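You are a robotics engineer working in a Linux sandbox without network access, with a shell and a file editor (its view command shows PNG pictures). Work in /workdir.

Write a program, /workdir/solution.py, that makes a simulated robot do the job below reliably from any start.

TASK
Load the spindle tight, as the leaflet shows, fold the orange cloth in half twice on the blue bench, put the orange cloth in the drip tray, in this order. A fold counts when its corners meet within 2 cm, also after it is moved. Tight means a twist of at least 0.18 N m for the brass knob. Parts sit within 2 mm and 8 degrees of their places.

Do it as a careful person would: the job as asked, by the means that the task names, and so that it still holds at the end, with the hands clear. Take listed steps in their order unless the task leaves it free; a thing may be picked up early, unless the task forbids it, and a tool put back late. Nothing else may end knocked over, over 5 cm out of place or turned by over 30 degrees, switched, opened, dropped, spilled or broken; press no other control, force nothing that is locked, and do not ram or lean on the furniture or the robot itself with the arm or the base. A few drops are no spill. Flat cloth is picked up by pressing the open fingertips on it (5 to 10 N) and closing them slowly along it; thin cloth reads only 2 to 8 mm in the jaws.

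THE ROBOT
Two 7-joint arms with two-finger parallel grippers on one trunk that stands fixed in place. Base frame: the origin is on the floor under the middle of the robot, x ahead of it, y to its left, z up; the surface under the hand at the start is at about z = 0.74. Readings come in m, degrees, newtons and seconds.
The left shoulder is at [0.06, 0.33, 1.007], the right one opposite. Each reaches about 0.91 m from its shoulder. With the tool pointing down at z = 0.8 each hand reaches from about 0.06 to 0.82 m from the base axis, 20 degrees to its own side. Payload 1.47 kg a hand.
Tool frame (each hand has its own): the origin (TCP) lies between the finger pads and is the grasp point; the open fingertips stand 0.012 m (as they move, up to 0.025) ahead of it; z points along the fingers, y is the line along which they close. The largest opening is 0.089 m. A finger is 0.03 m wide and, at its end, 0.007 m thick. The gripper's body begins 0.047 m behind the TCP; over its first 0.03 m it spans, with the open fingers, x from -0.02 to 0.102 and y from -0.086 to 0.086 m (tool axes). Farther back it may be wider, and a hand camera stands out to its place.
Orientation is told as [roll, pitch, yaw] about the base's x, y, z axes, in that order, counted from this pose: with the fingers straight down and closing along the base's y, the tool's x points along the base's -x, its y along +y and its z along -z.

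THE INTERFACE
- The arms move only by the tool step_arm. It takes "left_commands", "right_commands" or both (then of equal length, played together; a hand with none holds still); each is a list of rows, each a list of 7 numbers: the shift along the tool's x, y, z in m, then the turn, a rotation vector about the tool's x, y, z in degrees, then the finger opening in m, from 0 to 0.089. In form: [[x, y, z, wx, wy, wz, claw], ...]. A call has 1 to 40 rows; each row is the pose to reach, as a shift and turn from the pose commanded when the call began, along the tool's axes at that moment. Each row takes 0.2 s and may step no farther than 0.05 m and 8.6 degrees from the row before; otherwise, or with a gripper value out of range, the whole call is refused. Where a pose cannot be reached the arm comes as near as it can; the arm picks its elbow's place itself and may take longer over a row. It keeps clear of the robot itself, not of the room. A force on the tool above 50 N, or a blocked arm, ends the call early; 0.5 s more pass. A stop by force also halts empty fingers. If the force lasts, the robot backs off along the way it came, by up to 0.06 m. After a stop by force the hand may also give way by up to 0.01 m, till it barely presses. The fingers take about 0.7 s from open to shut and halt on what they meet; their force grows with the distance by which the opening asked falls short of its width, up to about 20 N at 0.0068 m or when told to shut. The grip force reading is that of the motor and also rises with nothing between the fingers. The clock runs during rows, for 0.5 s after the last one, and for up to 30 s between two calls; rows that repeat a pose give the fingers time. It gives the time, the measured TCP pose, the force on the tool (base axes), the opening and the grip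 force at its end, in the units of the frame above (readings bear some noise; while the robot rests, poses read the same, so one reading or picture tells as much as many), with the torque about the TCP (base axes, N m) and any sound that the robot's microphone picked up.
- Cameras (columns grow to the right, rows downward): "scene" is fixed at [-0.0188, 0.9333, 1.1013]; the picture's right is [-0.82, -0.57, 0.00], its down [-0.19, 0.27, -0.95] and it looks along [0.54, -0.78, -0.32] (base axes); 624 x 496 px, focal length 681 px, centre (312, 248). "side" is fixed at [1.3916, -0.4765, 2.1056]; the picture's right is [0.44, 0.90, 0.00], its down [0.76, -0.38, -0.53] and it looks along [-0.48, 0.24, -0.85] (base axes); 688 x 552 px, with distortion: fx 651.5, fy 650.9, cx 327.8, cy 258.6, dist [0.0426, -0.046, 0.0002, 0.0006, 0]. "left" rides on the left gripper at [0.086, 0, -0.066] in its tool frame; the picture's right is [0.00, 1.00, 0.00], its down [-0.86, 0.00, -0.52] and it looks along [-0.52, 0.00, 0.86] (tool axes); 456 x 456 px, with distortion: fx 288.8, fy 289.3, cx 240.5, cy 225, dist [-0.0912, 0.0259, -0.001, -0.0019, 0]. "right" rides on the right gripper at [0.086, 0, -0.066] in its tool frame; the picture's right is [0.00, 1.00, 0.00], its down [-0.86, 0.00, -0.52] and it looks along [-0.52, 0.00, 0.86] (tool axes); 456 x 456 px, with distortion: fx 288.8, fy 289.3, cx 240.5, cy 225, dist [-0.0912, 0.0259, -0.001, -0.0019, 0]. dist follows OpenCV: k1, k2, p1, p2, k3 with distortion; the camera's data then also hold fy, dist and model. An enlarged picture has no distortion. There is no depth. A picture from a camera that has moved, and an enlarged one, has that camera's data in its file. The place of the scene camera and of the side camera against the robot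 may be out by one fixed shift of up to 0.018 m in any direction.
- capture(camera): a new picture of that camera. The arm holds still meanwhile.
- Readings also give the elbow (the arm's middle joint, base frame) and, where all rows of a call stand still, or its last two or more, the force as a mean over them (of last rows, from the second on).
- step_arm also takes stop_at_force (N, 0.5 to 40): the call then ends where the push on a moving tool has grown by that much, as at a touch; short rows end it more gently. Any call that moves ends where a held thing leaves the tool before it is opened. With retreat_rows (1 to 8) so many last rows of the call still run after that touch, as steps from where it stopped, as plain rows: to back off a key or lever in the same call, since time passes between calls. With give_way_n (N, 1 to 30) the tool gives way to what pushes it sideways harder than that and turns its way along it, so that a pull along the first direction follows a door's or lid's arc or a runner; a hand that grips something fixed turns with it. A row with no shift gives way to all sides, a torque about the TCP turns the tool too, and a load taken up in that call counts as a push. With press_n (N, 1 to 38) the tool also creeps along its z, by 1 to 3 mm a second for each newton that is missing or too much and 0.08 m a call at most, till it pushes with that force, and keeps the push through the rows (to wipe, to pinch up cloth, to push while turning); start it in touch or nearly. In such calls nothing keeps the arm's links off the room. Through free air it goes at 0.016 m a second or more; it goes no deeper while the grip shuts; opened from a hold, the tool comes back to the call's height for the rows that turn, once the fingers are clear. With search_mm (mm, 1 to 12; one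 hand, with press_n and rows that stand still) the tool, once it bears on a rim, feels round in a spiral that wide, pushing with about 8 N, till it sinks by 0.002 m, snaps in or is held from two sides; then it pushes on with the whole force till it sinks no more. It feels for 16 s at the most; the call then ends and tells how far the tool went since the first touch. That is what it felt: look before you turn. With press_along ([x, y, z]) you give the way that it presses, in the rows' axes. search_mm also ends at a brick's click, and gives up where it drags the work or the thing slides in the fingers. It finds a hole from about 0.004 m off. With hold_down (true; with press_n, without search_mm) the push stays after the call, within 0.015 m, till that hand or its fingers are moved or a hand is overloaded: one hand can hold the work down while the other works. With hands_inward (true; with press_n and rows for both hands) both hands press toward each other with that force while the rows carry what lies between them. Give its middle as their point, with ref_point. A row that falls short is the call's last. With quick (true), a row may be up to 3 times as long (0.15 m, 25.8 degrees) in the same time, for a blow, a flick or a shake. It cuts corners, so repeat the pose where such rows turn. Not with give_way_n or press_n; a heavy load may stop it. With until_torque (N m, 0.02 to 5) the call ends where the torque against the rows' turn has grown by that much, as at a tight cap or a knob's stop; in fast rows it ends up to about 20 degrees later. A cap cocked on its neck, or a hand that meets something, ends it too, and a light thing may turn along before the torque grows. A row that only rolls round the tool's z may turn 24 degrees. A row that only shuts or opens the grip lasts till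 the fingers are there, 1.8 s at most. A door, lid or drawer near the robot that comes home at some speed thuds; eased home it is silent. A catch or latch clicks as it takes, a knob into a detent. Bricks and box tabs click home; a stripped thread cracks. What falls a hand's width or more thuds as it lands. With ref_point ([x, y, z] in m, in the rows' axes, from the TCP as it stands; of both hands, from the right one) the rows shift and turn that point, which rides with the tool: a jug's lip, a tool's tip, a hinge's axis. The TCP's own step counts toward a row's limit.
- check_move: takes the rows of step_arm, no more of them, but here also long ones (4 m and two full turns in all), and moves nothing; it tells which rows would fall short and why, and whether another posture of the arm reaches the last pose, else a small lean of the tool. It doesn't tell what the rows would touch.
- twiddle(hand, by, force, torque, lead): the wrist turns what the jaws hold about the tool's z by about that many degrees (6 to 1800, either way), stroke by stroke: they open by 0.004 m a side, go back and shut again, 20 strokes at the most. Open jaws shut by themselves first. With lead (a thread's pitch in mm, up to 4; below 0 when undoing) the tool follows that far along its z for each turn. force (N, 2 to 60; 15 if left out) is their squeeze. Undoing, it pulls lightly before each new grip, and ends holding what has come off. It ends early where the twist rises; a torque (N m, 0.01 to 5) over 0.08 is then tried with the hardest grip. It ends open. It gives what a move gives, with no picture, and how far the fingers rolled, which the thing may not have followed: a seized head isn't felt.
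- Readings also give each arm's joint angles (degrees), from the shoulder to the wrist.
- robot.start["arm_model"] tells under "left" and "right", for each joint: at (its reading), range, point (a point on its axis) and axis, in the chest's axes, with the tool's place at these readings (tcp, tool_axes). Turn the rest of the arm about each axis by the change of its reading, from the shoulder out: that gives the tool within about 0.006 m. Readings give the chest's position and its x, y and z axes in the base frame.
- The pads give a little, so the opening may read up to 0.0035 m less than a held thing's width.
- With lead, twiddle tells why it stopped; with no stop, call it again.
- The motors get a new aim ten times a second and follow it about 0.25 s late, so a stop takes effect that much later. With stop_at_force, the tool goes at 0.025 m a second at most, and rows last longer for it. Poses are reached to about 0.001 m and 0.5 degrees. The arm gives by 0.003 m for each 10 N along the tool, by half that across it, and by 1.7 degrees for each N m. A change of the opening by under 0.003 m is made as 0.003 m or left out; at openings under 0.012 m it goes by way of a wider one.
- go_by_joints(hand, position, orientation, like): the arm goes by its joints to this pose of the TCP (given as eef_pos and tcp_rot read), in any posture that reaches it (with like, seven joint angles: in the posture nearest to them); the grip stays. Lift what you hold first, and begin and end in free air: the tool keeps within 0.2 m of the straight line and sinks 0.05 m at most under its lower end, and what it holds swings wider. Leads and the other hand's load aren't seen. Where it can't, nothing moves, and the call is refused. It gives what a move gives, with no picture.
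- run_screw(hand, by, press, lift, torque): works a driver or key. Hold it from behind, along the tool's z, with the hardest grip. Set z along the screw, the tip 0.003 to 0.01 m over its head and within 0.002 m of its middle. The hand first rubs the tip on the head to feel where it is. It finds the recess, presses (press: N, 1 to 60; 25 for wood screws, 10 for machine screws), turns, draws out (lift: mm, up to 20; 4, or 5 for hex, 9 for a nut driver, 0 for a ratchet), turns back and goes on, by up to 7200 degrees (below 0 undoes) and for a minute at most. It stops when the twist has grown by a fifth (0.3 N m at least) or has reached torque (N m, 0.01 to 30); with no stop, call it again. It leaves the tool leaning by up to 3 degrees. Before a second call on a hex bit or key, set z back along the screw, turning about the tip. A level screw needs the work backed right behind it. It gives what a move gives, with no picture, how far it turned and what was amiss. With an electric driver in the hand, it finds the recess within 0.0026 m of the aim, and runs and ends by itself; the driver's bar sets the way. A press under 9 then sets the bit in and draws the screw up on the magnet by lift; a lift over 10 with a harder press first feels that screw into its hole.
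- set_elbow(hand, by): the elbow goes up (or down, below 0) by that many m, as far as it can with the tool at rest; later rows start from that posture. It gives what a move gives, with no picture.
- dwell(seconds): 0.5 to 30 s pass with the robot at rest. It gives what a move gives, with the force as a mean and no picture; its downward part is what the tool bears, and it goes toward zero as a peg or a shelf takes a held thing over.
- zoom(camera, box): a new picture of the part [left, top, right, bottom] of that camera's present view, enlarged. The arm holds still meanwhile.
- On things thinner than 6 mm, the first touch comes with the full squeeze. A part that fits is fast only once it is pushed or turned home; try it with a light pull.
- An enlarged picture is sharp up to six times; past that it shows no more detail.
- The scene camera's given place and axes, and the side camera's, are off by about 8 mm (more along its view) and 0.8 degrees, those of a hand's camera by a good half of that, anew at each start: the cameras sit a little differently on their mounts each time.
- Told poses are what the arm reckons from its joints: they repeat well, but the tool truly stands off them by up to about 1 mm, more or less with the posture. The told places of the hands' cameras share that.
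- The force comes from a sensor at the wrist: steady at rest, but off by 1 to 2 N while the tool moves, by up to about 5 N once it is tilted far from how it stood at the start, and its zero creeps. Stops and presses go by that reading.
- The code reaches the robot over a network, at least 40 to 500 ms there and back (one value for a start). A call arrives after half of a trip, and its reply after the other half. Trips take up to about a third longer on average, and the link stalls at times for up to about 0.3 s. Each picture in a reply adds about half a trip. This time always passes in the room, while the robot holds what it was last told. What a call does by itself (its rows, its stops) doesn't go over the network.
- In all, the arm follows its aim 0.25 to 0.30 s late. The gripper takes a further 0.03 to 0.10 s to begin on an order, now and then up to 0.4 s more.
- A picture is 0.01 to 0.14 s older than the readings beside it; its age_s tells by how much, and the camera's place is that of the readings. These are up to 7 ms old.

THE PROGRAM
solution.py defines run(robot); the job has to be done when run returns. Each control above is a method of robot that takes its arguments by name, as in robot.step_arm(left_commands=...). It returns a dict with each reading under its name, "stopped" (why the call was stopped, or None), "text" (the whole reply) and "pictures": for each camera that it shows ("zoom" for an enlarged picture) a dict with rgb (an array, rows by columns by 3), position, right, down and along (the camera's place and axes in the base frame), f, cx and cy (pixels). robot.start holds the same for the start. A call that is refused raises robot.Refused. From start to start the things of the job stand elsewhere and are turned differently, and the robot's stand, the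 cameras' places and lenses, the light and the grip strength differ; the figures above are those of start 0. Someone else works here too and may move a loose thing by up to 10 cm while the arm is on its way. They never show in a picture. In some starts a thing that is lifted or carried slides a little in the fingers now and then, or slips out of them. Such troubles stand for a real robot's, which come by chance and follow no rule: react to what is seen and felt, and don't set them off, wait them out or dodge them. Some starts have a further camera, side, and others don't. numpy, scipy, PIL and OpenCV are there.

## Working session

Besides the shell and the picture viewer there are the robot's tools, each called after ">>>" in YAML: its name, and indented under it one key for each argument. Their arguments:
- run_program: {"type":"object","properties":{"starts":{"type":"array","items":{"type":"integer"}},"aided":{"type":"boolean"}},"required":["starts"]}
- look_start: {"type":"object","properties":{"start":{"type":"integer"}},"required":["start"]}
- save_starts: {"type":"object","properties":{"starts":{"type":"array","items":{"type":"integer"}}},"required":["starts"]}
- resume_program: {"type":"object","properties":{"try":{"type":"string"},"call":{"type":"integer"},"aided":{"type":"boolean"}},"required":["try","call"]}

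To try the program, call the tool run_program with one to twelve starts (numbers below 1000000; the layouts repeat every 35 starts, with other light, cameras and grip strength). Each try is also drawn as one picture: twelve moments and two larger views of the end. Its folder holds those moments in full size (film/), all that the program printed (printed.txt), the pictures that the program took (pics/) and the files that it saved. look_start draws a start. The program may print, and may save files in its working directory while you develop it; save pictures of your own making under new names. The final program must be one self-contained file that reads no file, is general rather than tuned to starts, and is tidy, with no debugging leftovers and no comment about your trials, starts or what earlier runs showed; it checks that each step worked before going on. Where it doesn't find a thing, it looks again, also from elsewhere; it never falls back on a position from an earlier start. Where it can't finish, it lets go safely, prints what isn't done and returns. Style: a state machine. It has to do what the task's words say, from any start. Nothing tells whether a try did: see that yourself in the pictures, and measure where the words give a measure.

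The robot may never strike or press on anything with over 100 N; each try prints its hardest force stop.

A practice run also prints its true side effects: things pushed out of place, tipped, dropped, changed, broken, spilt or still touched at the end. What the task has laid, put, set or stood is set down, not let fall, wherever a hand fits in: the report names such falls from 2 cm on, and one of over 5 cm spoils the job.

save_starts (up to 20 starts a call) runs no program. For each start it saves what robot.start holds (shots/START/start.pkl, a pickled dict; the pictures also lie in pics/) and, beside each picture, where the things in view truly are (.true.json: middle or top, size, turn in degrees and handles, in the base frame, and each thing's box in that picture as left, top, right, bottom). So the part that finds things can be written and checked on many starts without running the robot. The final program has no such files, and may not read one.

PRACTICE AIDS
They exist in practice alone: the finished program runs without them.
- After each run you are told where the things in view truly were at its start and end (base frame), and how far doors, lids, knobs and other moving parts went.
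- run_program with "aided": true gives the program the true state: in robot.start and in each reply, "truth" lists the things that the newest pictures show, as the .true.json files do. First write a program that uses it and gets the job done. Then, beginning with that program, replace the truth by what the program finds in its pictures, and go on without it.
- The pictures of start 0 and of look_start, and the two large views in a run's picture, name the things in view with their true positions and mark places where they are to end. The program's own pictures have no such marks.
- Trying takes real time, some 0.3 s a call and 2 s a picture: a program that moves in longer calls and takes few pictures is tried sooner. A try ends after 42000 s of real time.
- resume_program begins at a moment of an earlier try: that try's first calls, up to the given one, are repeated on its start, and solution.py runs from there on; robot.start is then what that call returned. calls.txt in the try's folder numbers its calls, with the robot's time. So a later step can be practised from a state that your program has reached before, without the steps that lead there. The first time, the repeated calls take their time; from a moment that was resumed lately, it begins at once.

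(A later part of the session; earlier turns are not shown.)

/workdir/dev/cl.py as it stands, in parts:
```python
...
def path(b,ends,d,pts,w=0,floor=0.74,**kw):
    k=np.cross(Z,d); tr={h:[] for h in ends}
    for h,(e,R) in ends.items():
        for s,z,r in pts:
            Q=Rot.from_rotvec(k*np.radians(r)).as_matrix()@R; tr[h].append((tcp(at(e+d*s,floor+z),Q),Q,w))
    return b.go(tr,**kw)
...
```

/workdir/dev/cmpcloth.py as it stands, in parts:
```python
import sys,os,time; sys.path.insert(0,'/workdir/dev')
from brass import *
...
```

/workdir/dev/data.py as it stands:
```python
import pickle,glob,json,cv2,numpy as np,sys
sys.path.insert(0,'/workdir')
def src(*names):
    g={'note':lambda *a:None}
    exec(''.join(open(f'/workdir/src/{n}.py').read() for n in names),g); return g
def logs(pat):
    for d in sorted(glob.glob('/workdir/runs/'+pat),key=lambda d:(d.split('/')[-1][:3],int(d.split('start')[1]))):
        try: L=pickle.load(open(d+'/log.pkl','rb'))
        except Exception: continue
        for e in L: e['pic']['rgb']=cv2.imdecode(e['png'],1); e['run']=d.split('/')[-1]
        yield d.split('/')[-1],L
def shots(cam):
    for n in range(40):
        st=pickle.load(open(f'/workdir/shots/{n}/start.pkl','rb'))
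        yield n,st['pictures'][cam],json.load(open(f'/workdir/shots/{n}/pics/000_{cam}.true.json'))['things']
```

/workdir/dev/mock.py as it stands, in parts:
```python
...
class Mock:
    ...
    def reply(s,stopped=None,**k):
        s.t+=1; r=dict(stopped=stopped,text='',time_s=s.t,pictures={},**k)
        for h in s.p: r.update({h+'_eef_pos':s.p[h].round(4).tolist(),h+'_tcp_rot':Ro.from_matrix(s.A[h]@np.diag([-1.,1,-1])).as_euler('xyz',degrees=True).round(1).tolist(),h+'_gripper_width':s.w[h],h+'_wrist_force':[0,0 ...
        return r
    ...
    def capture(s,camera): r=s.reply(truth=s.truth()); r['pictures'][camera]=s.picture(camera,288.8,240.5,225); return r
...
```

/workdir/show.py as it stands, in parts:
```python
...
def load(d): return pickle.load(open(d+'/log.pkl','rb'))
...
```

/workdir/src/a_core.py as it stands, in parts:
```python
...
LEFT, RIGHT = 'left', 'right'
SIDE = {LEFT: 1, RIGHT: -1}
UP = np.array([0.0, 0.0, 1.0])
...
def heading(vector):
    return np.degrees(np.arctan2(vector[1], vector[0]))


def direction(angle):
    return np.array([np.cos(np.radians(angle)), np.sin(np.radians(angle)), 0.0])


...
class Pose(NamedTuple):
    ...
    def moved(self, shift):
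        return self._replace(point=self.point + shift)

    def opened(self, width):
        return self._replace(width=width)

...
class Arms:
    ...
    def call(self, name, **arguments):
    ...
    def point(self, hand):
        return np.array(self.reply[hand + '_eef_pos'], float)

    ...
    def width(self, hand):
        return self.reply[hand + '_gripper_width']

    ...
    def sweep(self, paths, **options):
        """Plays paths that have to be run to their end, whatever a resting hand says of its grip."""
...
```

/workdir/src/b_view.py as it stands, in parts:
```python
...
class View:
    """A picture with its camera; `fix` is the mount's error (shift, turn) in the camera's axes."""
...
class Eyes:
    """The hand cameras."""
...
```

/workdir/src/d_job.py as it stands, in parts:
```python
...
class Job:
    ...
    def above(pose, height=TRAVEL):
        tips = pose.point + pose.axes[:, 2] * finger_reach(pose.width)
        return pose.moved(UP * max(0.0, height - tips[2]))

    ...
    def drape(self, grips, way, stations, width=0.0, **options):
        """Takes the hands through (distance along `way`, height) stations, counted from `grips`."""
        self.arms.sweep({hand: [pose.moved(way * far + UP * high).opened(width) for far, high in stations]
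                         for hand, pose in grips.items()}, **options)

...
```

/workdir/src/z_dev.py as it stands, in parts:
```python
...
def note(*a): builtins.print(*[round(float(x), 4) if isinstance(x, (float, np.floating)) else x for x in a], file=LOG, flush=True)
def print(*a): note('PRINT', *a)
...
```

View /tmp/m516.png

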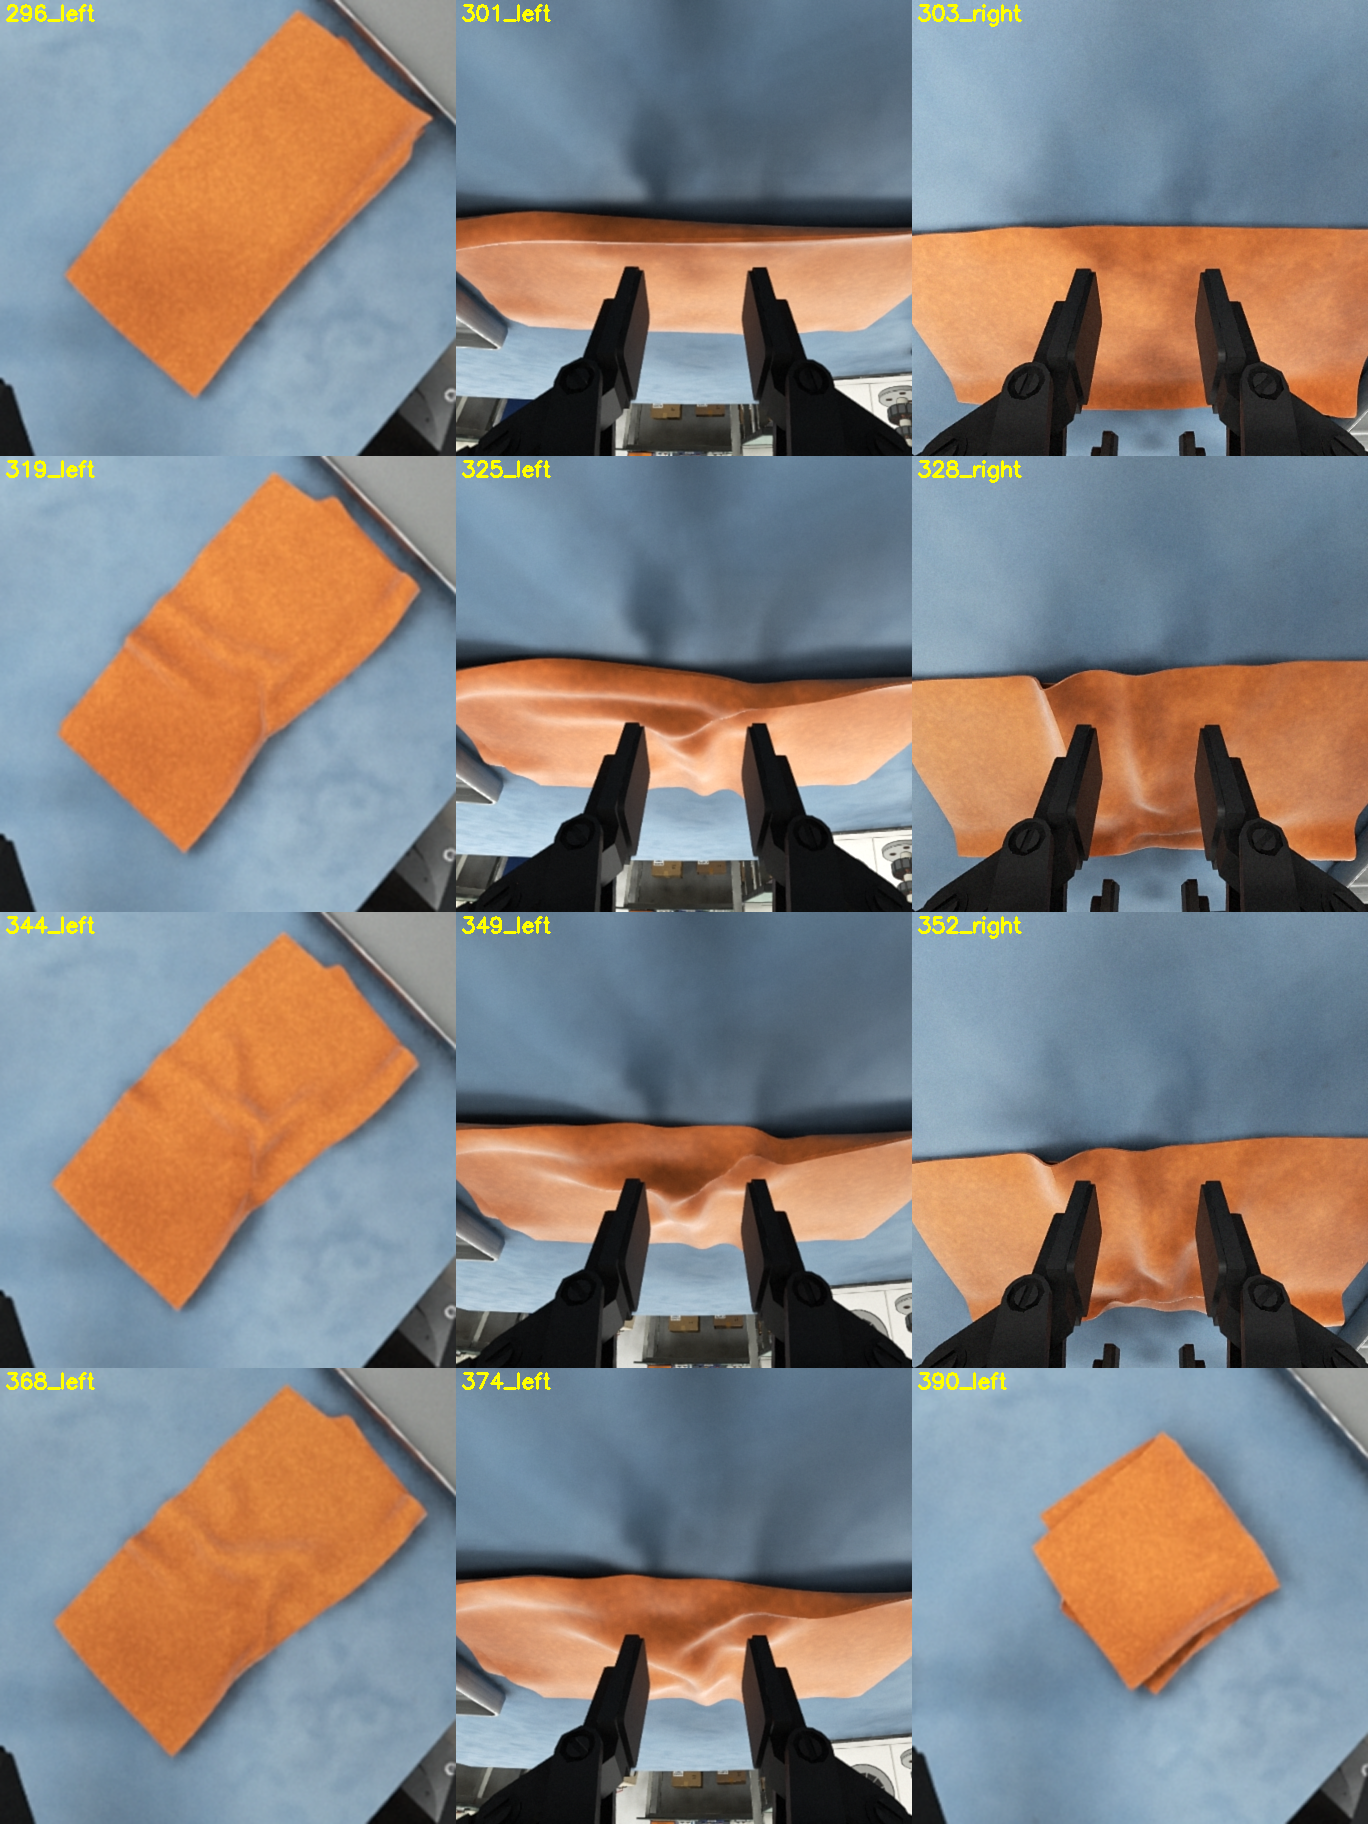

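```bash
cd /workdir && cat bld; for f in s_cloth s_cloth3 s_res8 s_res9 s_inset; do echo "--- $f"; cat src/$f.py; done; sed -n 30,345p src/a_core.py
```

```text
#!/bin/bash
# bld file...: joins src files into solution.py
cd /workdir; f=""; for a in "$@"; do f="$f src/$a.py"; done; cat $f > solution.py; python3 -m py_compile solution.py
--- s_cloth
def START(job):
    state = job.wake
    for _ in range(12):
        if state in (job.fetch, job.feel_stack): break
        try: state = state()
        except Trouble as t: note('early', t); state = job.recover
    job.tight = True; job.loaded = 7; job.loose = []; job.wake = job.inspect_cloth; job.run()
--- s_cloth3
def START(job):
    state = job.wake; arms = job.arms; r = lambda x: round(1000 * x)
    for _ in range(12):
        if state in (job.fetch, job.feel_stack): break
        try: state = state()
        except Trouble as t: note('early', t); state = job.recover
    drape = job.drape
    def drape2(grips, way, stations, **k):
        drape(grips, way, stations, **k)
        if stations[0] in ((-0.178, 0.155), (-0.14, 0.157)):
            T = []
            for h in SIDE:
                v = job.eyes.look(h); tag(v, f'hang{job.folds + 1}'); T += [t for t in v.picture['truth'] if t['name'] == 'orange cloth']
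            note('hem', job.folds + 1, [r(z - BENCH) for z in np.array(T[0]['own_corners'])[[0, 3, 1, 2], 2]] if T else None)
    job.drape = drape2
    V = dict(i=16, off=0); V.update(eval(f'dict({variant_(job)})')); note('hem', V)
    globals()['EDGE_PINCHES'] = ((V['i'] / 1000, 15, (0.0035, 0.008)),) + EDGE_PINCHES
    across = cloth_across
    def across2(view, point, yaw):
        p, l = across(view, point, yaw); return p + direction(yaw) * V['off'] / 1000, l
    globals()['cloth_across'] = across2
    job.tight = True; job.loaded = 7; job.loose = []; job.wake = job.inspect_cloth; job.run()
--- s_res8
def corners_(job):
    for cam in ('scene', 'right', 'left'):
        T = [t for t in job.arms.call('capture', camera=cam)['truth'] if t['name'] == 'orange cloth']
        if T: return np.array(T[0]['own_corners'])
def START(job):
    arms = job.arms; r = lambda x: round(1000 * x)
    note([(arms.point(h), arms.width(h), arms.reply[h + '_grip_force'], arms.reply[h + '_tcp_rot']) for h in SIDE])
    near = max(SIDE, key=lambda h: arms.aim[h].lean); yaw = arms.aim[near].yaw; ahead, left = direction(yaw), direction(yaw + 90); way = -left
    for h in SIDE: arms.aim[h] = arms.aim[h].opened(0.0)
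    def pics(name):
        for h in SIDE: tag(View(arms.call('capture', camera=h)['pictures'][h], job.eyes.fix[h]), name)
        C = corners_(job) - arms.point([h for h in SIDE if h != near][0]); note(name, mm(C @ ahead), mm(C @ left), mm(C[:, 2]), mm([arms.width(h) for h in SIDE]))
    grips = {h: arms.aim[h].moved(-UP * 0.016) for h in SIDE}
    pics('low')
    job.drape(grips, way, [(0.0, 0.02)], step=0.02, hold=3); pics('mid')
    job.drape(grips, way, [(0.0, 0.157)], step=0.02)
    job.drape(grips, way, [(-0.14, 0.157)], step=0.02, hold=3); pics('hang')
    job.drape(grips, way, [(-0.12, 0.132), (-0.066, 0.117), (-0.006, 0.057), (0.035, 0.012)], step=0.012)
    job.drape(grips, way, [(0.035, 0.012)], width=0.022, hold=1)
    job.drape(grips, way, [(0.065, 0.022), (0.065, 0.13)], width=0.022, step=0.015, hold=1); pics('end')
--- s_res9
def START(job):
    arms = job.arms
    arms.robot.start['pictures'] = dict(arms.robot.capture(camera=LEFT)['pictures'], **arms.robot.capture(camera=RIGHT)['pictures'])
    job.tight = job.calibrated = True; job.loaded = 7; job.folds = 1
    job.eyes.fix[LEFT] = np.array([-0.0024, -0.0011, -0.0108, *np.radians([-0.06, -0.05, 0.35])]); job.spindle = Thing(DISC, [0.691, 0.156])
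    job.cloth = Cloth(np.array([0.47, -0.08, BENCH]), 5.0, 0.15, 0.3)
    job.wake = job.inspect_cloth; job.stow = lambda: None; job.run()
--- s_inset
def corners_(job):
    for cam in ('scene', 'right', 'left'):
        T = [t for t in job.arms.call('capture', camera=cam)['truth'] if t['name'] == 'orange cloth']
        if T: return np.array(T[0]['own_corners'])
def START(job):
    arms = job.arms; job.wake(); job.tight = True; job.loaded = 7; G = globals(); name = variant_(job)
    V = dict(li=11, ri=11, off=0, w=40, air=0, pull=3, press=7, cure='regrip'); V.update(eval(f'dict({name})'))
    C = np.array([t for t in arms.robot.start['truth'] if t['name'] == 'orange cloth'][0]['own_corners'])
    yaw = (heading(C[2] + C[3] - C[0] - C[1]) + 45) % 90 - 45; ahead, left = direction(yaw), direction(yaw + 90)
    ins = {LEFT: V['li'] / 1000, RIGHT: V['ri'] / 1000}; r = lambda x: round(1000 * x)
    G['cloth_has_moved'] = lambda *a: False; job.eyes.look = lambda h: None; job.views = [None]
    grips = {}
    for hand, side in SIDE.items():
        m = (C[0] + C[3]) / 2 if side > 0 else (C[1] + C[2]) / 2
        grips[hand] = arms.wound(hand, Pose.tips(at(m, BENCH) - left * side * ins[hand] + ahead * V['off'] / 1000, yaw + 90 * side, 0.0, V['w'] / 1000))
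    if V['air']:
        rub = job.rub
        def rub2(goals, press):
            rub({h: g.opened(V['air'] / 1000) for h, g in goals.items()}, press)
            arms.play({h: [arms.aim[h].moved(UP * 0.005)] for h in goals}, hold=2)
            arms.play({h: [arms.aim[h].opened(0.0)] for h in goals}, hold=2)
        job.rub = rub2
    job.pinch(grips, V['press'], [(-1, 0.02)] * 2); W = mm([arms.width(h) for h in SIDE])
    def pics(name):
        for h in SIDE: tag(View(arms.call('capture', camera=h)['pictures'][h], job.eyes.fix[h]), name)
    pics('low')
    way, crease = -ahead, np.clip(C.mean(0)[0] - 0.41, 0.03, 0.13)
    grips = {hand: pose.moved(way * crease + left * SIDE[hand] * V['pull'] / 1000) for hand, pose in grips.items()}
    job.drape(grips, way, [(-crease, 0.153)], step=0.02)
    job.drape(grips, way, [(-0.178, 0.155)], step=0.02, hold=2)
    hem = lambda: [r(z - BENCH) for z in corners_(job)[[0, 3, 1, 2], 2]]
    H = [hem()]; pics('hang')
    if max(H[0]) > 27:
        job.drape(grips, way, [(0.0, 0.155)], step=0.02, hold=2)
        job.drape(grips, way, [(-0.02, 0.132), (-0.074, 0.117), (-0.134, 0.057), (-0.178, 0.005)], step=0.012)
        job.drape(grips, way, [(-0.178, 0.155)], step=0.02, hold=3); H.append(hem())
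        if max(H[-1]) > 27:
            job.drape(grips, way, [(0.0, 0.155)], step=0.02, hold=2)
            job.drape(grips, way, [(-0.02, 0.132), (-0.074, 0.117), (-0.134, 0.057), (-0.178, 0.005)], step=0.012)
            job.drape(grips, way, [(-0.178, 0.005)], width=0.008, hold=2); job.drape(grips, way, [(-0.178, 0.005)], hold=3)
            job.drape(grips, way, [(-0.178, 0.155)], step=0.02, hold=3); H.append(hem()); pics('hang2')
    job.drape(grips, way, [(-0.158, 0.132), (-0.104, 0.117), (-0.044, 0.057), (0.0, 0.005)], step=0.012)
    job.drape(grips, way, [(0.01, 0.005), (0.03, 0.008)], width=0.02, ramp=3)
    arms.sweep({hand: [job.above(arms.aim[hand].opened(0.03))] for hand in grips})
    L = corners_(job)
    note('I', name, '| w', W, 'hem', H, 'laid', [(r((L[lo] - L[up]) @ ahead), r((L[lo] - L[up]) @ left)) for lo, up in ((0, 3), (1, 2))])
KNOB_NECK_RADIUS, KNOB_NECK_HEIGHT = 0.008, 0.011
KNOB_SLOPE = 0.45                   # of its axis, when it lies on both its head and its neck
CLOTH_SIDE = 0.292


class Kind(NamedTuple):
    """A round thing. Standing, it shows round edges of the radii `rings`, at least this clearly."""
    name: str
    radius: float
    height: float
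    rings: tuple
    clarity: float = 0.55


DISC = Kind('spindle', 0.035, 0.008, (0.035,), 0.33)
SPACER = Kind('spacer', 0.008, 0.014, (0.0042, 0.0084))
LARGE = Kind('large stator', 0.024, 0.020, (0.0041, 0.0086))
MEDIUM = Kind('medium stator', 0.020, 0.017, (0.0041, 0.0086))
SMALL = Kind('small stator', 0.016, 0.015, (0.0041, 0.0086))
KNOB = Kind('knob', 0.013, 0.023, (0.0121,), 0.63)
STATORS = (LARGE, MEDIUM, SMALL)
KINDS = (DISC, SPACER, *STATORS, KNOB)
STACK = (SPACER, LARGE, SPACER, MEDIUM, SPACER, SMALL, KNOB)     # the leaflet's order


class Thing:
    """A round thing, where it was last seen, and the way its axis points from foot to top."""

    def __init__(self, kind, place, axis=UP):
        self.kind, self.place, self.axis = kind, at(place, BENCH), axis
        self.way_from_cloth = None

    @property
    def stands(self):
        return self.axis[2] > 0.5

    @property
    def lies(self):
        return abs(self.axis[2]) < 0.5

    @property
    def height(self):
        return 2 * self.kind.radius if self.lies else self.kind.height

    @property
    def centre(self):
        return self.place + UP * self.height / 2


class Hold(NamedTuple):
    """A part in the left hand: its foot in the tool's frame, and the lean that has that lowest."""
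    kind: Kind
    width: float
    foot: np.ndarray
    lean: float
    fit_to_load: bool


class Trouble(Exception):
    """A step did not work out."""


# ---------------------------------------------------------------------------------------------
# Geometry of the hand
# ---------------------------------------------------------------------------------------------

CAMERA_PLACE = np.array([0.086, 0.0, -0.066])
CAMERA_TILT = 31.1
LONGEST_REACH = 0.638               # from the shoulder to the wrist


def at(point, z):
    return np.array([point[0], point[1], z])


def unit(vector):
    return vector / np.linalg.norm(vector)


def heading(vector):
    return np.degrees(np.arctan2(vector[1], vector[0]))


def direction(angle):
    return np.array([np.cos(np.radians(angle)), np.sin(np.radians(angle)), 0.0])


def tool_axes(roll, pitch, yaw):
    turn = Rotation.from_euler('xyz', [roll, pitch, yaw], degrees=True)
    return turn.as_matrix() @ np.diag([-1.0, 1.0, -1.0])


def finger_reach(width):
    """How far the fingertips stand ahead of the TCP; they swing on 55 mm links."""
    return np.sqrt(0.055 ** 2 - (width / 2 - 0.009) ** 2) - 0.030


class Pose(NamedTuple):
    """TCP and opening. At yaw 0 the camera is on the robot's side; lean tips the hand toward it."""
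    point: np.ndarray
    yaw: float
    lean: float
    width: float

    @property
    def axes(self):
        return tool_axes(0.0, -self.lean, self.yaw)

    @classmethod
    def placing(cls, own, point, yaw, lean, width):
        """The pose that brings `own`, a point in the tool's frame, to `point`."""
        return cls(point - tool_axes(0.0, -lean, yaw) @ own, yaw, lean, width)

    @classmethod
    def tips(cls, point, yaw, lean, width):
        """The pose whose lowest fingertip edge is at `point`."""
        return cls.placing([0.012 * np.sign(lean), 0.0, finger_reach(width)], point, yaw, lean, width)

    def moved(self, shift):
        return self._replace(point=self.point + shift)

    def opened(self, width):
        return self._replace(width=width)

    def toward(self, other, share):
        return Pose(*(a + (b - a) * share for a, b in zip(self, other)))

    def outline(self):
        """Points all over the hand, for clearance checks."""
        half, tip = self.width / 2, finger_reach(self.width)
        boxes = [((-0.015, 0.015), (half, half + 0.008), (tip - 0.012, tip)),
                 ((-0.015, 0.015), (half, half + 0.016), (tip - 0.040, tip - 0.012)),
                 ((-0.015, 0.015), (0.0, half + 0.030), (-0.047, tip - 0.040)),
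                 ((-0.020, 0.020), (0.0, 0.080), (-0.077, -0.047)),
                 ((-0.040, 0.040), (0.0, 0.075), (-0.160, -0.077)),
                 ((-0.060, 0.090), (0.0, 0.020), (-0.140, -0.100)),
                 ((0.070, 0.105), (0.0, 0.015), (-0.100, -0.055)),
                 ((-0.045, 0.045), (0.045, 0.045), (-0.280, -0.160))]
        points = np.vstack([np.mgrid[tuple(slice(a, b, 1j * (2 + (b - a) // 0.009)) for a, b in box)]
                            .reshape(3, -1).T for box in boxes])
        return np.vstack([points, points * [1, -1, 1]]) @ self.axes.T + self.point


# ---------------------------------------------------------------------------------------------
# The arms
# ---------------------------------------------------------------------------------------------

class Arms:
    """Plays paths of poses and keeps track of what each arm was last told."""

    def __init__(self, robot):
        self.robot, self.reply = robot, robot.start
        self.shoulder, self.aim, self.aim_axes = {}, {}, {}
        for hand in (LEFT, RIGHT):
            self.shoulder[hand] = np.add(robot.start['chest position'],
                                         robot.start['arm_model'][hand]['point'][0])
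            self.aim[hand] = Pose(self.point(hand), 0.0, 0.0, min(self.width(hand), 0.089))
            self.take_reading(hand)

    def call(self, name, **arguments):
        try:
            reply = getattr(self.robot, name)(**arguments)
        except self.robot.Refused as refusal:
            raise Trouble(f'{name} was refused') from refusal
        if 'left_eef_pos' in reply:
            self.reply = reply
        return reply

    def point(self, hand):
        return np.array(self.reply[hand + '_eef_pos'], float)

    def axes(self, hand):
        return tool_axes(*self.reply[hand + '_tcp_rot'])

    def width(self, hand):
        return self.reply[hand + '_gripper_width']

    def lift_force(self, hand):
        return self.reply[hand + '_wrist_force'][2]

    def azimuth(self, hand, point):
        return heading(np.subtract(point[:2], self.shoulder[hand][:2]))

    def wound(self, hand, pose):
        """The same pose, its yaw counted within the one full turn that the last joint allows."""
        stop = self.azimuth(hand, pose.point)
        return pose._replace(yaw=stop + (pose.yaw - stop) % 360)

    def turn(self, hand, pose):
        return (pose.yaw - self.azimuth(hand, pose.point)) % 360

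    def wrist(self, hand, pose):
        along = pose.axes[:, 2]
        flange = pose.point - 0.247 * along
        outward = direction(self.azimuth(hand, flange))
        return flange - 0.076 * unit(outward - (outward @ along) * along)

    def reaches(self, hand, pose):
        """Whether the pose keeps off a stretched or folded arm, a straight wrist and the last joint's stops."""
        turn = self.turn(hand, pose)
        return (0.19 < np.linalg.norm(self.wrist(hand, pose) - self.shoulder[hand]) < LONGEST_REACH
                and 14 < turn < 346 and (pose.lean > -35 or abs(turn - 180) > 50))

    def drawn_in(self, hand, pose):
        """The pose, brought toward the shoulder as far as it takes to keep the arm from stretching."""
        out = self.wrist(hand, pose) - self.shoulder[hand]
        return pose.moved(-unit(at(out, 0.0)) * max(0.0, np.linalg.norm(out) - LONGEST_REACH))

    def take_reading(self, hand):
        """Takes the measured pose for the commanded one."""
        point, axes = self.point(hand), self.axes(hand)
        near = self.azimuth(hand, point) + 180 + SIDE[hand] * self.reply[hand + '_joint angles'][6]
        yaw = near + (heading(axes[:, 1]) - 90 - near + 180) % 360 - 180
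        lean = heading([-axes[2, 2], axes[:, 2] @ direction(yaw)])
        self.aim[hand], self.aim_axes[hand] = Pose(point, yaw, lean, self.aim[hand].width), axes

    def error(self, hand, pose):
        turn = Rotation.from_matrix(self.axes(hand).T @ pose.axes).magnitude()
        return np.linalg.norm(self.point(hand) - pose.point), np.degrees(turn)

    def play(self, paths, step=0.04, ramp=0, hold=0, **options):
        """Moves the hands through their waypoints together; returns why it stopped early, or None.

        A row covers `step` at most. With `ramp`, each leg takes so many rows and the fingers move
        evenly over them; `hold` repeats the last pose.
        """
        tracks = [{hand: self.aim[hand] for hand in paths}]
        for goals in zip(*paths.values()):
            legs = {hand: (tracks[-1][hand], goal) for hand, goal in zip(paths, goals)}
            count = int(np.ceil(max(max(np.linalg.norm(b.point - a.point) / step, ramp, 1,
                                        np.hypot(b.yaw - a.yaw, b.lean - a.lean) / 7.5)
                                    for a, b in legs.values())))
            tracks += [{hand: (a if ramp else a.opened(b.width)).toward(b, row / count)
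                        for hand, (a, b) in legs.items()} for row in range(1, count + 1)]
        tracks = tracks[1:] + tracks[-1:] * hold
        turns = any(abs(row[hand].yaw - self.aim[hand].yaw) > 150 for row in tracks for hand in row)
        size = 20 if turns else 40
        for first in range(0, len(tracks), size):
            stopped = self._send(tracks[first:first + size], options)
            if stopped:
                return stopped
        return None

    def _send(self, rows, options):
        commands = {}
        for hand in rows[0]:
            origin, back = self.aim[hand].point, self.aim_axes[hand].T
            commands[hand + '_commands'] = [
                [*(back @ (row[hand].point - origin)).tolist(),
                 *Rotation.from_matrix(back @ row[hand].axes).as_rotvec(degrees=True).tolist(),
                 float(row[hand].width)] for row in rows]
        stopped = self.call('step_arm', **commands, **options)['stopped']
        for hand in rows[0]:
            pose = rows[-1][hand]
            if stopped:
                pose = min((row[hand] for row in rows[::-1]),
                           key=lambda pose: np.dot(self.error(hand, pose), [1, 0.001]))
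            if stopped or 'press_n' in options:
                pose = pose._replace(point=self.point(hand))
            self.aim[hand], self.aim_axes[hand] = pose, pose.axes
        return stopped

    def move(self, hand, *poses, **options):
        return self.play({hand: poses}, **options)

    def sweep(self, paths, **options):
        """Plays paths that have to be run to their end, whatever a resting hand says of its grip."""
        for remainder in (paths, {hand: [poses[-1]] * 2 for hand, poses in paths.items()}):
            stopped = self.play(remainder, **options)
            if stopped and ('held thing' not in stopped or any(f'{hand} hand' in stopped for hand in paths)):
                raise Trouble(stopped)
            errors = np.array([self.error(hand, poses[-1]) for hand, poses in paths.items()])
            if (errors < [0.01, 3]).all():
                return
        for hand in paths:
            self.take_reading(hand)
        raise Trouble('an arm fell short')

    def go(self, hand, *poses, **options):
        self.sweep({hand: poses}, **options)

    def settle(self, hand, pose):
        """Goes to a pose in free air and takes out what is left of the error."""
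        self.go(hand, pose, hold=1)
        distance, turn = self.error(hand, pose)
        if distance > 0.0005 or turn > 0.5:
            self.take_reading(hand)
            self.go(hand, pose, hold=1)

    def touch_down(self, hand, pose):
        """Goes down till it touches; tells whether that is at the pose. An early stop is tried again."""
        for _ in range(3):
            self.move(hand, pose.moved(-UP * 0.006), stop_at_force=3)
            if self.point(hand)[2] < pose.point[2] + 0.0035:
                break
        return abs(self.point(hand)[2] - pose.point[2]) < 0.0035

    def grip(self, hand, width):
        for _ in range(3):
            if not self.move(hand, self.aim[hand].opened(width)):
                return

    def swing(self, hand, pose, wrist=80):
        """Goes by the joints to a pose high in free air, into the posture with the elbow up."""
        pose = self.wound(hand, pose)
        azimuth = self.azimuth(hand, pose.point)
        roll = np.clip(pose.yaw - azimuth - 180, -170, 170)
        like = [-SIDE[hand] * azimuth, 0, 0, 120, 0, wrist, SIDE[hand] * roll]
        for goal in (pose, pose.moved(UP * 0.04), pose.moved(UP * 0.08)):
            with suppress(Trouble):
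                self.call('go_by_joints', hand=hand, position=goal.point.tolist(),
                          orientation=[0.0, float(-goal.lean), float((goal.yaw + 180) % 360 - 180)],
                          like=[float(angle) for angle in like])
                self.aim[hand], self.aim_axes[hand] = goal.opened(self.aim[hand].width), goal.axes
                return
        raise Trouble(f'the {hand} arm finds no way round')
```

```bash
cd /workdir && cat > src/s_res10.py <<'E'
def corners_(job):
    for cam in ('scene', 'right', 'left'):
        T = [t for t in job.arms.call('capture', camera=cam)['truth'] if t['name'] == 'orange cloth']
        if T: return np.array(T[0]['own_corners'])
_init = Eyes.__init__
def init2(self, arms):
    arms.robot.start['pictures'] = dict(arms.robot.r.capture(camera=LEFT)['pictures'], **arms.robot.r.capture(camera=RIGHT)['pictures'])
    _init(self, arms); self.gains = {h: np.ones(3) for h in SIDE}
Eyes.__init__ = init2
def START(job):
    arms = job.arms
    note([(arms.point(h), arms.width(h), arms.reply[h + '_grip_force'], arms.reply[h + '_tcp_rot']) for h in SIDE])
    yaw = arms.aim[LEFT].yaw - 90; ahead, left = direction(yaw), direction(yaw + 90); way = -ahead
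    for h in SIDE: arms.aim[h] = arms.aim[h].opened(0.0)
    def pics(name):
        for h in SIDE: tag(View(arms.call('capture', camera=h)['pictures'][h], job.eyes.fix[h]), name)
        C = corners_(job) - arms.point(RIGHT); note(name, mm(C @ ahead), mm(C @ left), mm(C[:, 2]), mm([arms.width(h) for h in SIDE]))
    crease = 0.092
    grips = {h: arms.aim[h].moved(-UP * 0.018 + way * crease + left * SIDE[h] * 0.003) for h in SIDE}
    pics('low')
    job.drape(grips, way, [(-crease, 0.06)], step=0.02); pics('mid')
    job.drape(grips, way, [(-crease, 0.153)], step=0.02); pics('up')
    job.drape(grips, way, [(-0.178, 0.155)], step=0.02, hold=2); pics('hang')
    job.drape(grips, way, [(-0.158, 0.132), (-0.104, 0.117), (-0.044, 0.057), (0.0, 0.005)], step=0.012); pics('laid')
    job.drape(grips, way, [(0.01, 0.005), (0.03, 0.008)], width=0.02, ramp=3); pics('open')
    arms.sweep({hand: [job.above(arms.aim[hand].opened(0.03))] for hand in grips}); pics('end')
E
./bld a_core b_view c_vision d_job z_dev s_res10
```

```text
(no output)
```

>>> resume_program:
  try: "111_start516"
  call: 245
  aided: true

```text
start 516: the program ran to its end; ended at 633 s after 29 calls; force stops 0; side effects: none; picture: runs/112_start516/film.png
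truly, at the start (base frame, m): dipping spindle middle [0.593, 0.109, 0.795], turned -146.0 degrees; white spacer middle [0.559, 0.201, 0.747], turned 96.0 degrees; large stator middle [0.471, 0.25, 0.75], turned -134.0 degrees; white spacer middle [0.48, 0.145, 0.747], turned -62.0 degrees; medium stator middle [0.63, 0.276, 0.748], turned -77.0 degrees; white spacer middle [0.401, 0.242, 0.747], turned 39.0 degrees; small stator middle [0.402, 0.151, 0.747], turned 98.0 degrees; brass knob middle [0.351, 0.421, 0.751], turned -159.0 degrees; orange cloth middle [0.502, -0.145, 0.741], its own corners [[0.347, -0.007, 0.741], [0.36, -0.296, 0.741], [0.658, -0.282, 0.741], [0.641, 0.001, 0.741]], 100% lying open; blue bench top [0.6, -0.1, 0.74], turned -90.0 degrees; drip tray top [0.414, -0.419, 0.744], turned -97.0 degrees; drip tray middle [0.414, -0.419, 0.75], turned -97.0 degrees; leaflet middle [0.798, 0.203, 0.873], turned -84.0 degrees
truly, at the end (base frame, m): dipping spindle middle [0.597, 0.108, 0.795], turned -145.0 degrees; white spacer middle [0.596, 0.108, 0.755], turned 94.0 degrees; large stator middle [0.597, 0.108, 0.772], turned -131.0 degrees; white spacer middle [0.597, 0.109, 0.789], turned -60.0 degrees; medium stator middle [0.597, 0.109, 0.804], turned -75.0 degrees; white spacer middle [0.597, 0.109, 0.82], turned 40.0 degrees; small stator middle [0.596, 0.109, 0.834], turned 98.0 degrees; brass knob middle [0.597, 0.108, 0.853], turned 156.0 degrees; orange cloth middle [0.447, -0.151, 0.742], its own corners [[0.516, -0.006, 0.741], [0.483, -0.287, 0.741], [0.523, -0.295, 0.741], [0.517, -0.006, 0.743]], 51% lying open; blue bench top [0.6, -0.1, 0.74], turned -90.0 degrees; drip tray top [0.412, -0.422, 0.744], turned -96.0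 degrees; drip tray middle [0.412, -0.422, 0.75], turned -96.0 degrees
```

```bash
cd /workdir && cat runs/112_start516/dbg.txt; cat > dev/strip.py <<'E'
import sys; sys.path.insert(0,'/workdir/dev')
from data import *
pat,cam=sys.argv[1:3]
I=[]
for name,L in logs(pat):
    for e in L:
        if e.get('tag') and e['cam'] in cam and (len(sys.argv)<4 or e['tag'] in sys.argv[3:]):
            im=cv2.resize(np.ascontiguousarray(e['pic']['rgb'][...,::-1]),(400,400)); cv2.putText(im,name[9:]+' '+e['tag']+' '+e['cam'],(5,20),0,0.6,(0,255,255),2); I.append(im)
while len(I)%4: I.append(I[0]*0)
cv2.imwrite('/tmp/strip.png',np.vstack([np.hstack(I[i:i+4]) for i in range(0,len(I),4)]))
E
python3 dev/strip.py '112_*' right
```

```text
[(array([ 0.494 , -0.0066,  0.7799]), 0.0023, 15.3, [0.0, -0.3, 92.2]), (array([ 0.5051, -0.2789,  0.7802]), 0.0023, 15.2, [0.1, -0.1, -88.3])]
low [-130.5, -126.8, 130.4, 127.6] [279.1, -16.2, -16.1, 275.2] [-39.2, -36.2, -39.2, -39.2] [2.3, 2.3]
mid [-102.1, -101.4, 112.9, 102.1] [280.7, -14.5, -9.7, 280.9] [-81.6, -81.6, -81.6, -81.6] [2.3, 2.3]
up [-1.4, -22.5, 8.5, 3.6] [276.8, -11.6, -13.8, 275.6] [-158.8, -142.8, -154.8, -155.8] [2.3, 2.3]
hang [-2.6, -23.7, 4.3, 4.4] [276.8, -12.6, -13.7, 275.5] [-160.0, -143.0, -155.0, -157.0] [2.3, 2.3]
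laid [130.0, 89.2, 125.9, 132.0] [274.9, -5.7, -16.1, 274.8] [-27.8, -27.8, -27.8, -25.8] [2.3, 2.3]
open [143.3, 99.5, 140.2, 144.3] [276.0, -3.5, -13.1, 276.0] [-29.6, -29.6, -29.6, -27.6] [20.0, 19.6]
end [143.0, 99.2, 138.9, 144.0] [276.1, -3.4, -12.9, 276.1] [-173.8, -173.8, -173.8, -171.8] [29.9, 29.7]
seats [] spot errs [0.0, 0.0] time 630.3 pics 21
```

View /tmp/strip.png

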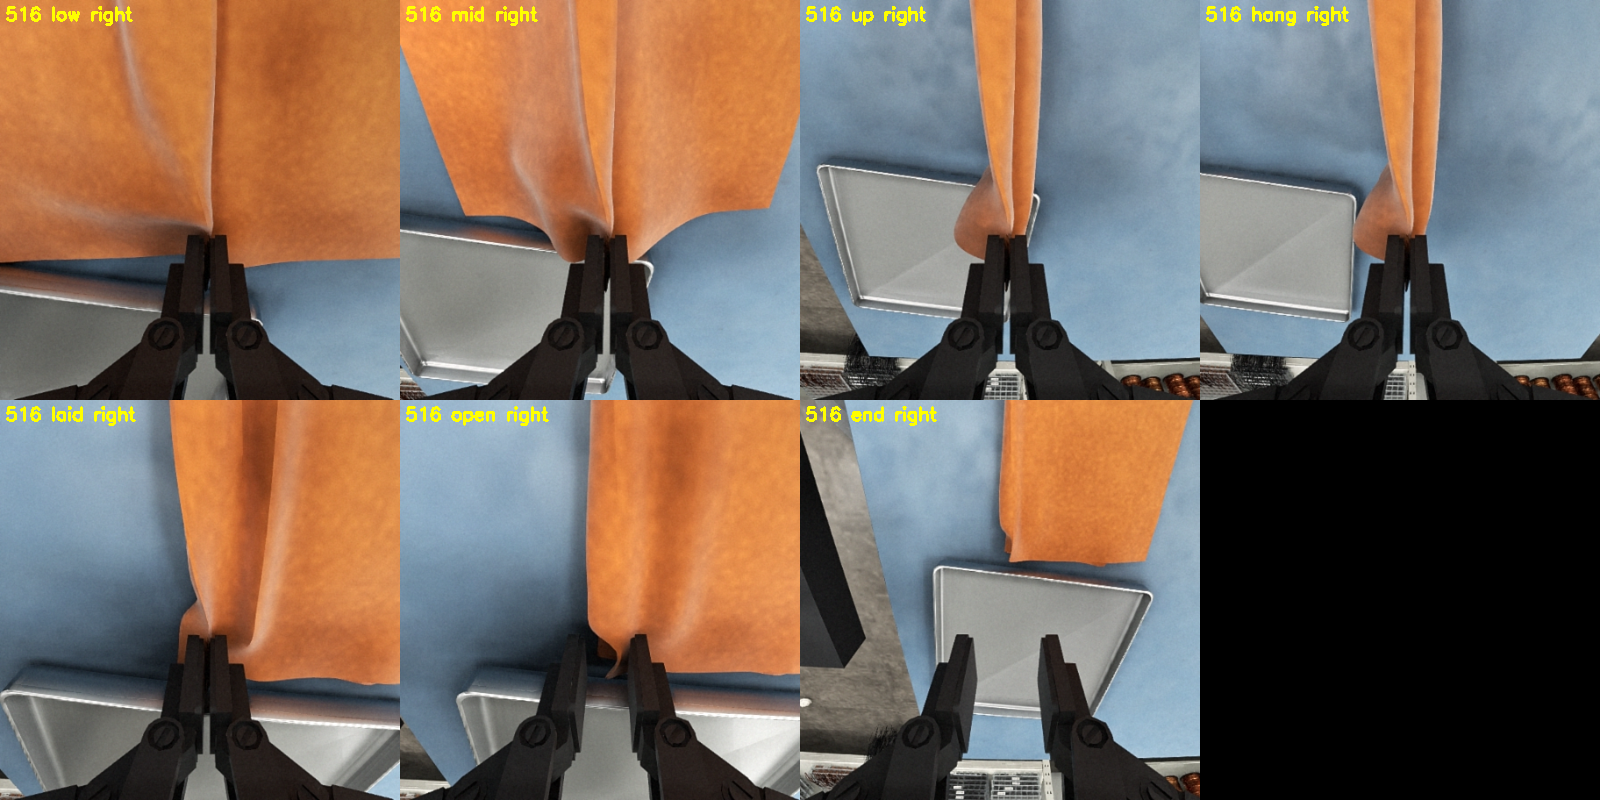

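```bash
cd /workdir && cat > dev/gaps2.py <<'E'
import sys; sys.path.insert(0,'/workdir/dev')
from data import *
g=src('a_core'); globals().update({k:g[k] for k in ('direction','heading','at')})
for n in range(35):
    T=[t for f in glob.glob(f'/workdir/shots/{n}/pics/*.true.json') for t in json.load(open(f))['things']]
    C=np.array([t for t in T if t['name']=='orange cloth'][0]['own_corners'])
    tr=[t for t in T if t['name']=='drip tray'][0]; tc=np.array(tr.get('centre',tr.get('top'))); sp=np.array([t for t in T if t['name']=='dipping spindle'][0]['centre'])
    yaw=(heading(C[2]+C[3]-C[0]-C[1])+45)%90-45; a,l=direction(yaw),direction(yaw+90)
    crease=np.clip(C.mean(0)[0]-0.41,0.03,0.13)
    def gap(m,out,lo,hi):
        for d in np.arange(-0.02,0.1,0.001):
            P=m+out*d-np.linspace(lo,hi,50)[:,None]*a
            A=np.array([direction(tr['yaw']),direction(tr['yaw']+90)])
            if (np.abs((P-tc)@A.T).max(1)<0.1125).any() or (np.hypot(*(P-sp)[:,:2].T)<0.035).any(): break
        return round(d*1000)
    R=[gap((C[1]+C[2])/2,-l,*r) for r in((-0.032,0.032),(crease-0.12,crease+0.05))]
    Lf=[gap((C[0]+C[3])/2,l,*r) for r in((-0.032,0.032),(crease-0.12,crease+0.05))]
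    print(n,'right pinch/lay',R,'left',Lf,'*' if min(R+Lf)<20 else '')
E
python3 dev/gaps2.py; grep -h "^I " runs/*/dbg.txt | sort | cut -c1-170 | head -90
```

```text
0 right pinch/lay [62, 53] left [99, 97] 
1 right pinch/lay [26, 18] left [99, 99] *
2 right pinch/lay [7, 6] left [58, 58] *
3 right pinch/lay [45, 37] left [99, 99] 
4 right pinch/lay [98, 80] left [99, 99] 
5 right pinch/lay [74, 71] left [99, 99] 
6 right pinch/lay [41, 31] left [99, 99] 
7 right pinch/lay [55, 43] left [55, 55] 
8 right pinch/lay [37, 15] left [99, 99] *
9 right pinch/lay [57, 58] left [99, 99] 
10 right pinch/lay [1, 3] left [51, 37] *
11 right pinch/lay [99, 99] left [60, 60] 
12 right pinch/lay [18, 16] left [87, 74] *
13 right pinch/lay [99, 99] left [99, 22] 
14 right pinch/lay [64, 62] left [99, 99] 
15 right pinch/lay [56, 57] left [99, 99] 
16 right pinch/lay [99, 99] left [99, 99] 
17 right pinch/lay [21, 22] left [99, 99] 
18 right pinch/lay [60, 50] left [99, 99] 
19 right pinch/lay [69, 72] left [99, 99] 
20 right pinch/lay [51, 51] left [99, 99] 
21 right pinch/lay [80, 5] left [99, 99] *
22 right pinch/lay [75, 60] left [99, 99] 
23 right pinch/lay [72, 78] left [99, 99] 
24 right pinch/lay [91, 91] left [67, 67] 
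25 right pinch/lay [99, 66] left [99, 99] 
26 right pinch/lay [24, 6] left [99, 99] *
27 right pinch/lay [99, 99] left [99, 99] 
28 right pinch/lay [24, 24] left [99, 73] 
29 right pinch/lay [34, 34] left [99, 99] 
30 right pinch/lay [69, 40] left [99, 99] 
31 right pinch/lay [14, 15] left [99, 99] *
32 right pinch/lay [85, 69] left [99, 96] 
33 right pinch/lay [96, 93] left [99, 99] 
34 right pinch/lay [56, 54] left [99, 99] 
I -2 -1 -2 | -2 -14 -3 | 15
I -2 l w 2.3 F 0.4 out -2 hem 19 22 laid -2 6
I -2 l w 2.4 F 1.4 out -2 hem 20 23 laid -1 6
I -2 l w 2.4 F 1.9 out -4 hem 20 22 laid -1 6
I -2 r w 2.3 F 3.4 out -12 hem 22 20 laid -8 -25
I -2 r w 2.4 F 2.4 out -2 hem 19 20 laid -2 1
I -3 -2 -2 | -3 -14 -5 | 14
I -3 -2 -3 | -2 -12 -4 | 12
I -5 -1 -2 | -2 -12 -5 | 12
I 0 8 -13 | -4 -23 0 | 32
I 1 14 -9 | -3 -21 -2 | 30
I 10 l w 2.4 F 2.4 out 8 hem 20 22 laid -1 7
I 10 l w 2.6 F 0.6 out 9 hem 19 21 laid -2 6
I 10 r w 2.3 F 0.6 out 9 hem 19 20 laid -3 1
I 10 r w 2.3 F 1.8 out 9 hem 19 20 laid -4 1
I 10 r w 2.4 F 2.0 out 8 hem 19 19 laid -2 2
I 16 l w 2.2 F 1.4 out 15 hem 19 21 laid -1 6
I 16 l w 2.3 F 2.4 out 16 hem 21 23 laid -2 6
I 16 l w 2.4 F 1.2 out 13 hem 19 21 laid 0 6
I 21 l w 2.3 F 2.6 out 27 hem 62 22 laid -71 26
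I 21 l w 2.3 F 3.5 out 28 hem 62 22 laid -68 23
I 27 r w 2.2 F 0.9 out 26 hem 19 19 laid -2 1
I 27 r w 2.3 F 1.9 out 17 hem 19 19 laid -7 -28
I 27 r w 2.4 F 0.8 out 26 hem 19 19 laid -3 1
I 27 r w 2.4 F 2.2 out 25 hem 18 19 laid -2 1
I 27 r w 2.6 F 0.5 out 27 hem 18 19 laid -2 0
I 27 r w 2.8 F 2.3 out 26 hem 19 19 laid -3 2
I 4 l w 2.3 F 2.0 out 4 hem 20 22 laid -1 6
I 4 l w 2.4 F 1.5 out 2 hem 19 21 laid -1 7
I 4 r w 2.3 F 2.4 out 2 hem 19 20 laid -3 1
I li=14,ri=14,off=-3 | w [2.5, 2.5] hem [[22, 23, 18, 20]] laid [(-2, 7), (-1, 0)]
I li=19,ri=19 | w [2.3, 2.3] hem [[21, 23, 20, 20]] laid [(-2, 6), (-3, -1)]
I li=21 | w [2.5, 2.5] hem [[62, 23, 21, 18], [62, 22, 21, 19], [20, 20, 20, 17]] laid [(-2, 7), (-4, 0)]
I li=21,ri=21 | w [2.3, 2.3] hem [[20, 22, 19, 20]] laid [(0, 6), (-3, -1)]
I li=21,ri=21 | w [2.4, 2.4] hem [[61, 21, 23, 22], [60, 21, 23, 22], [60, 20, 23, 20]] laid [(-70, 24), (-23, 19)]
I li=21,ri=21,air=12 | w [2.9, 2.3] hem [[21, 23, 19, 20]] laid [(-2, 7), (-1, 0)]
I li=21,ri=21,pull=0 | w [2.4, 2.4] hem [[20, 21, 19, 19]] laid [(-1, 7), (-2, 0)]
I li=21,ri=21,w=50 | w [2.3, 2.3] hem [[20, 21, 19, 22]] laid [(-1, 8), (0, 1)]
I off=-3 | w [2.8, 2.3] hem [[21, 22, 19, 20]] laid [(-2, 7), (-3, -1)]
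I off=-6 | w [2.6, 2.6] hem [[21, 23, 18, 19]] laid [(-2, 7), (-2, -1)]
I off=3 | w [2.9, 2.5] hem [[22, 23, 18, 18]] laid [(-2, 7), (-4, -1)]
I off=6 | w [2.4, 3.1] hem [[19, 22, 17, 18]] laid [(-2, 9), (-2, 1)]
```

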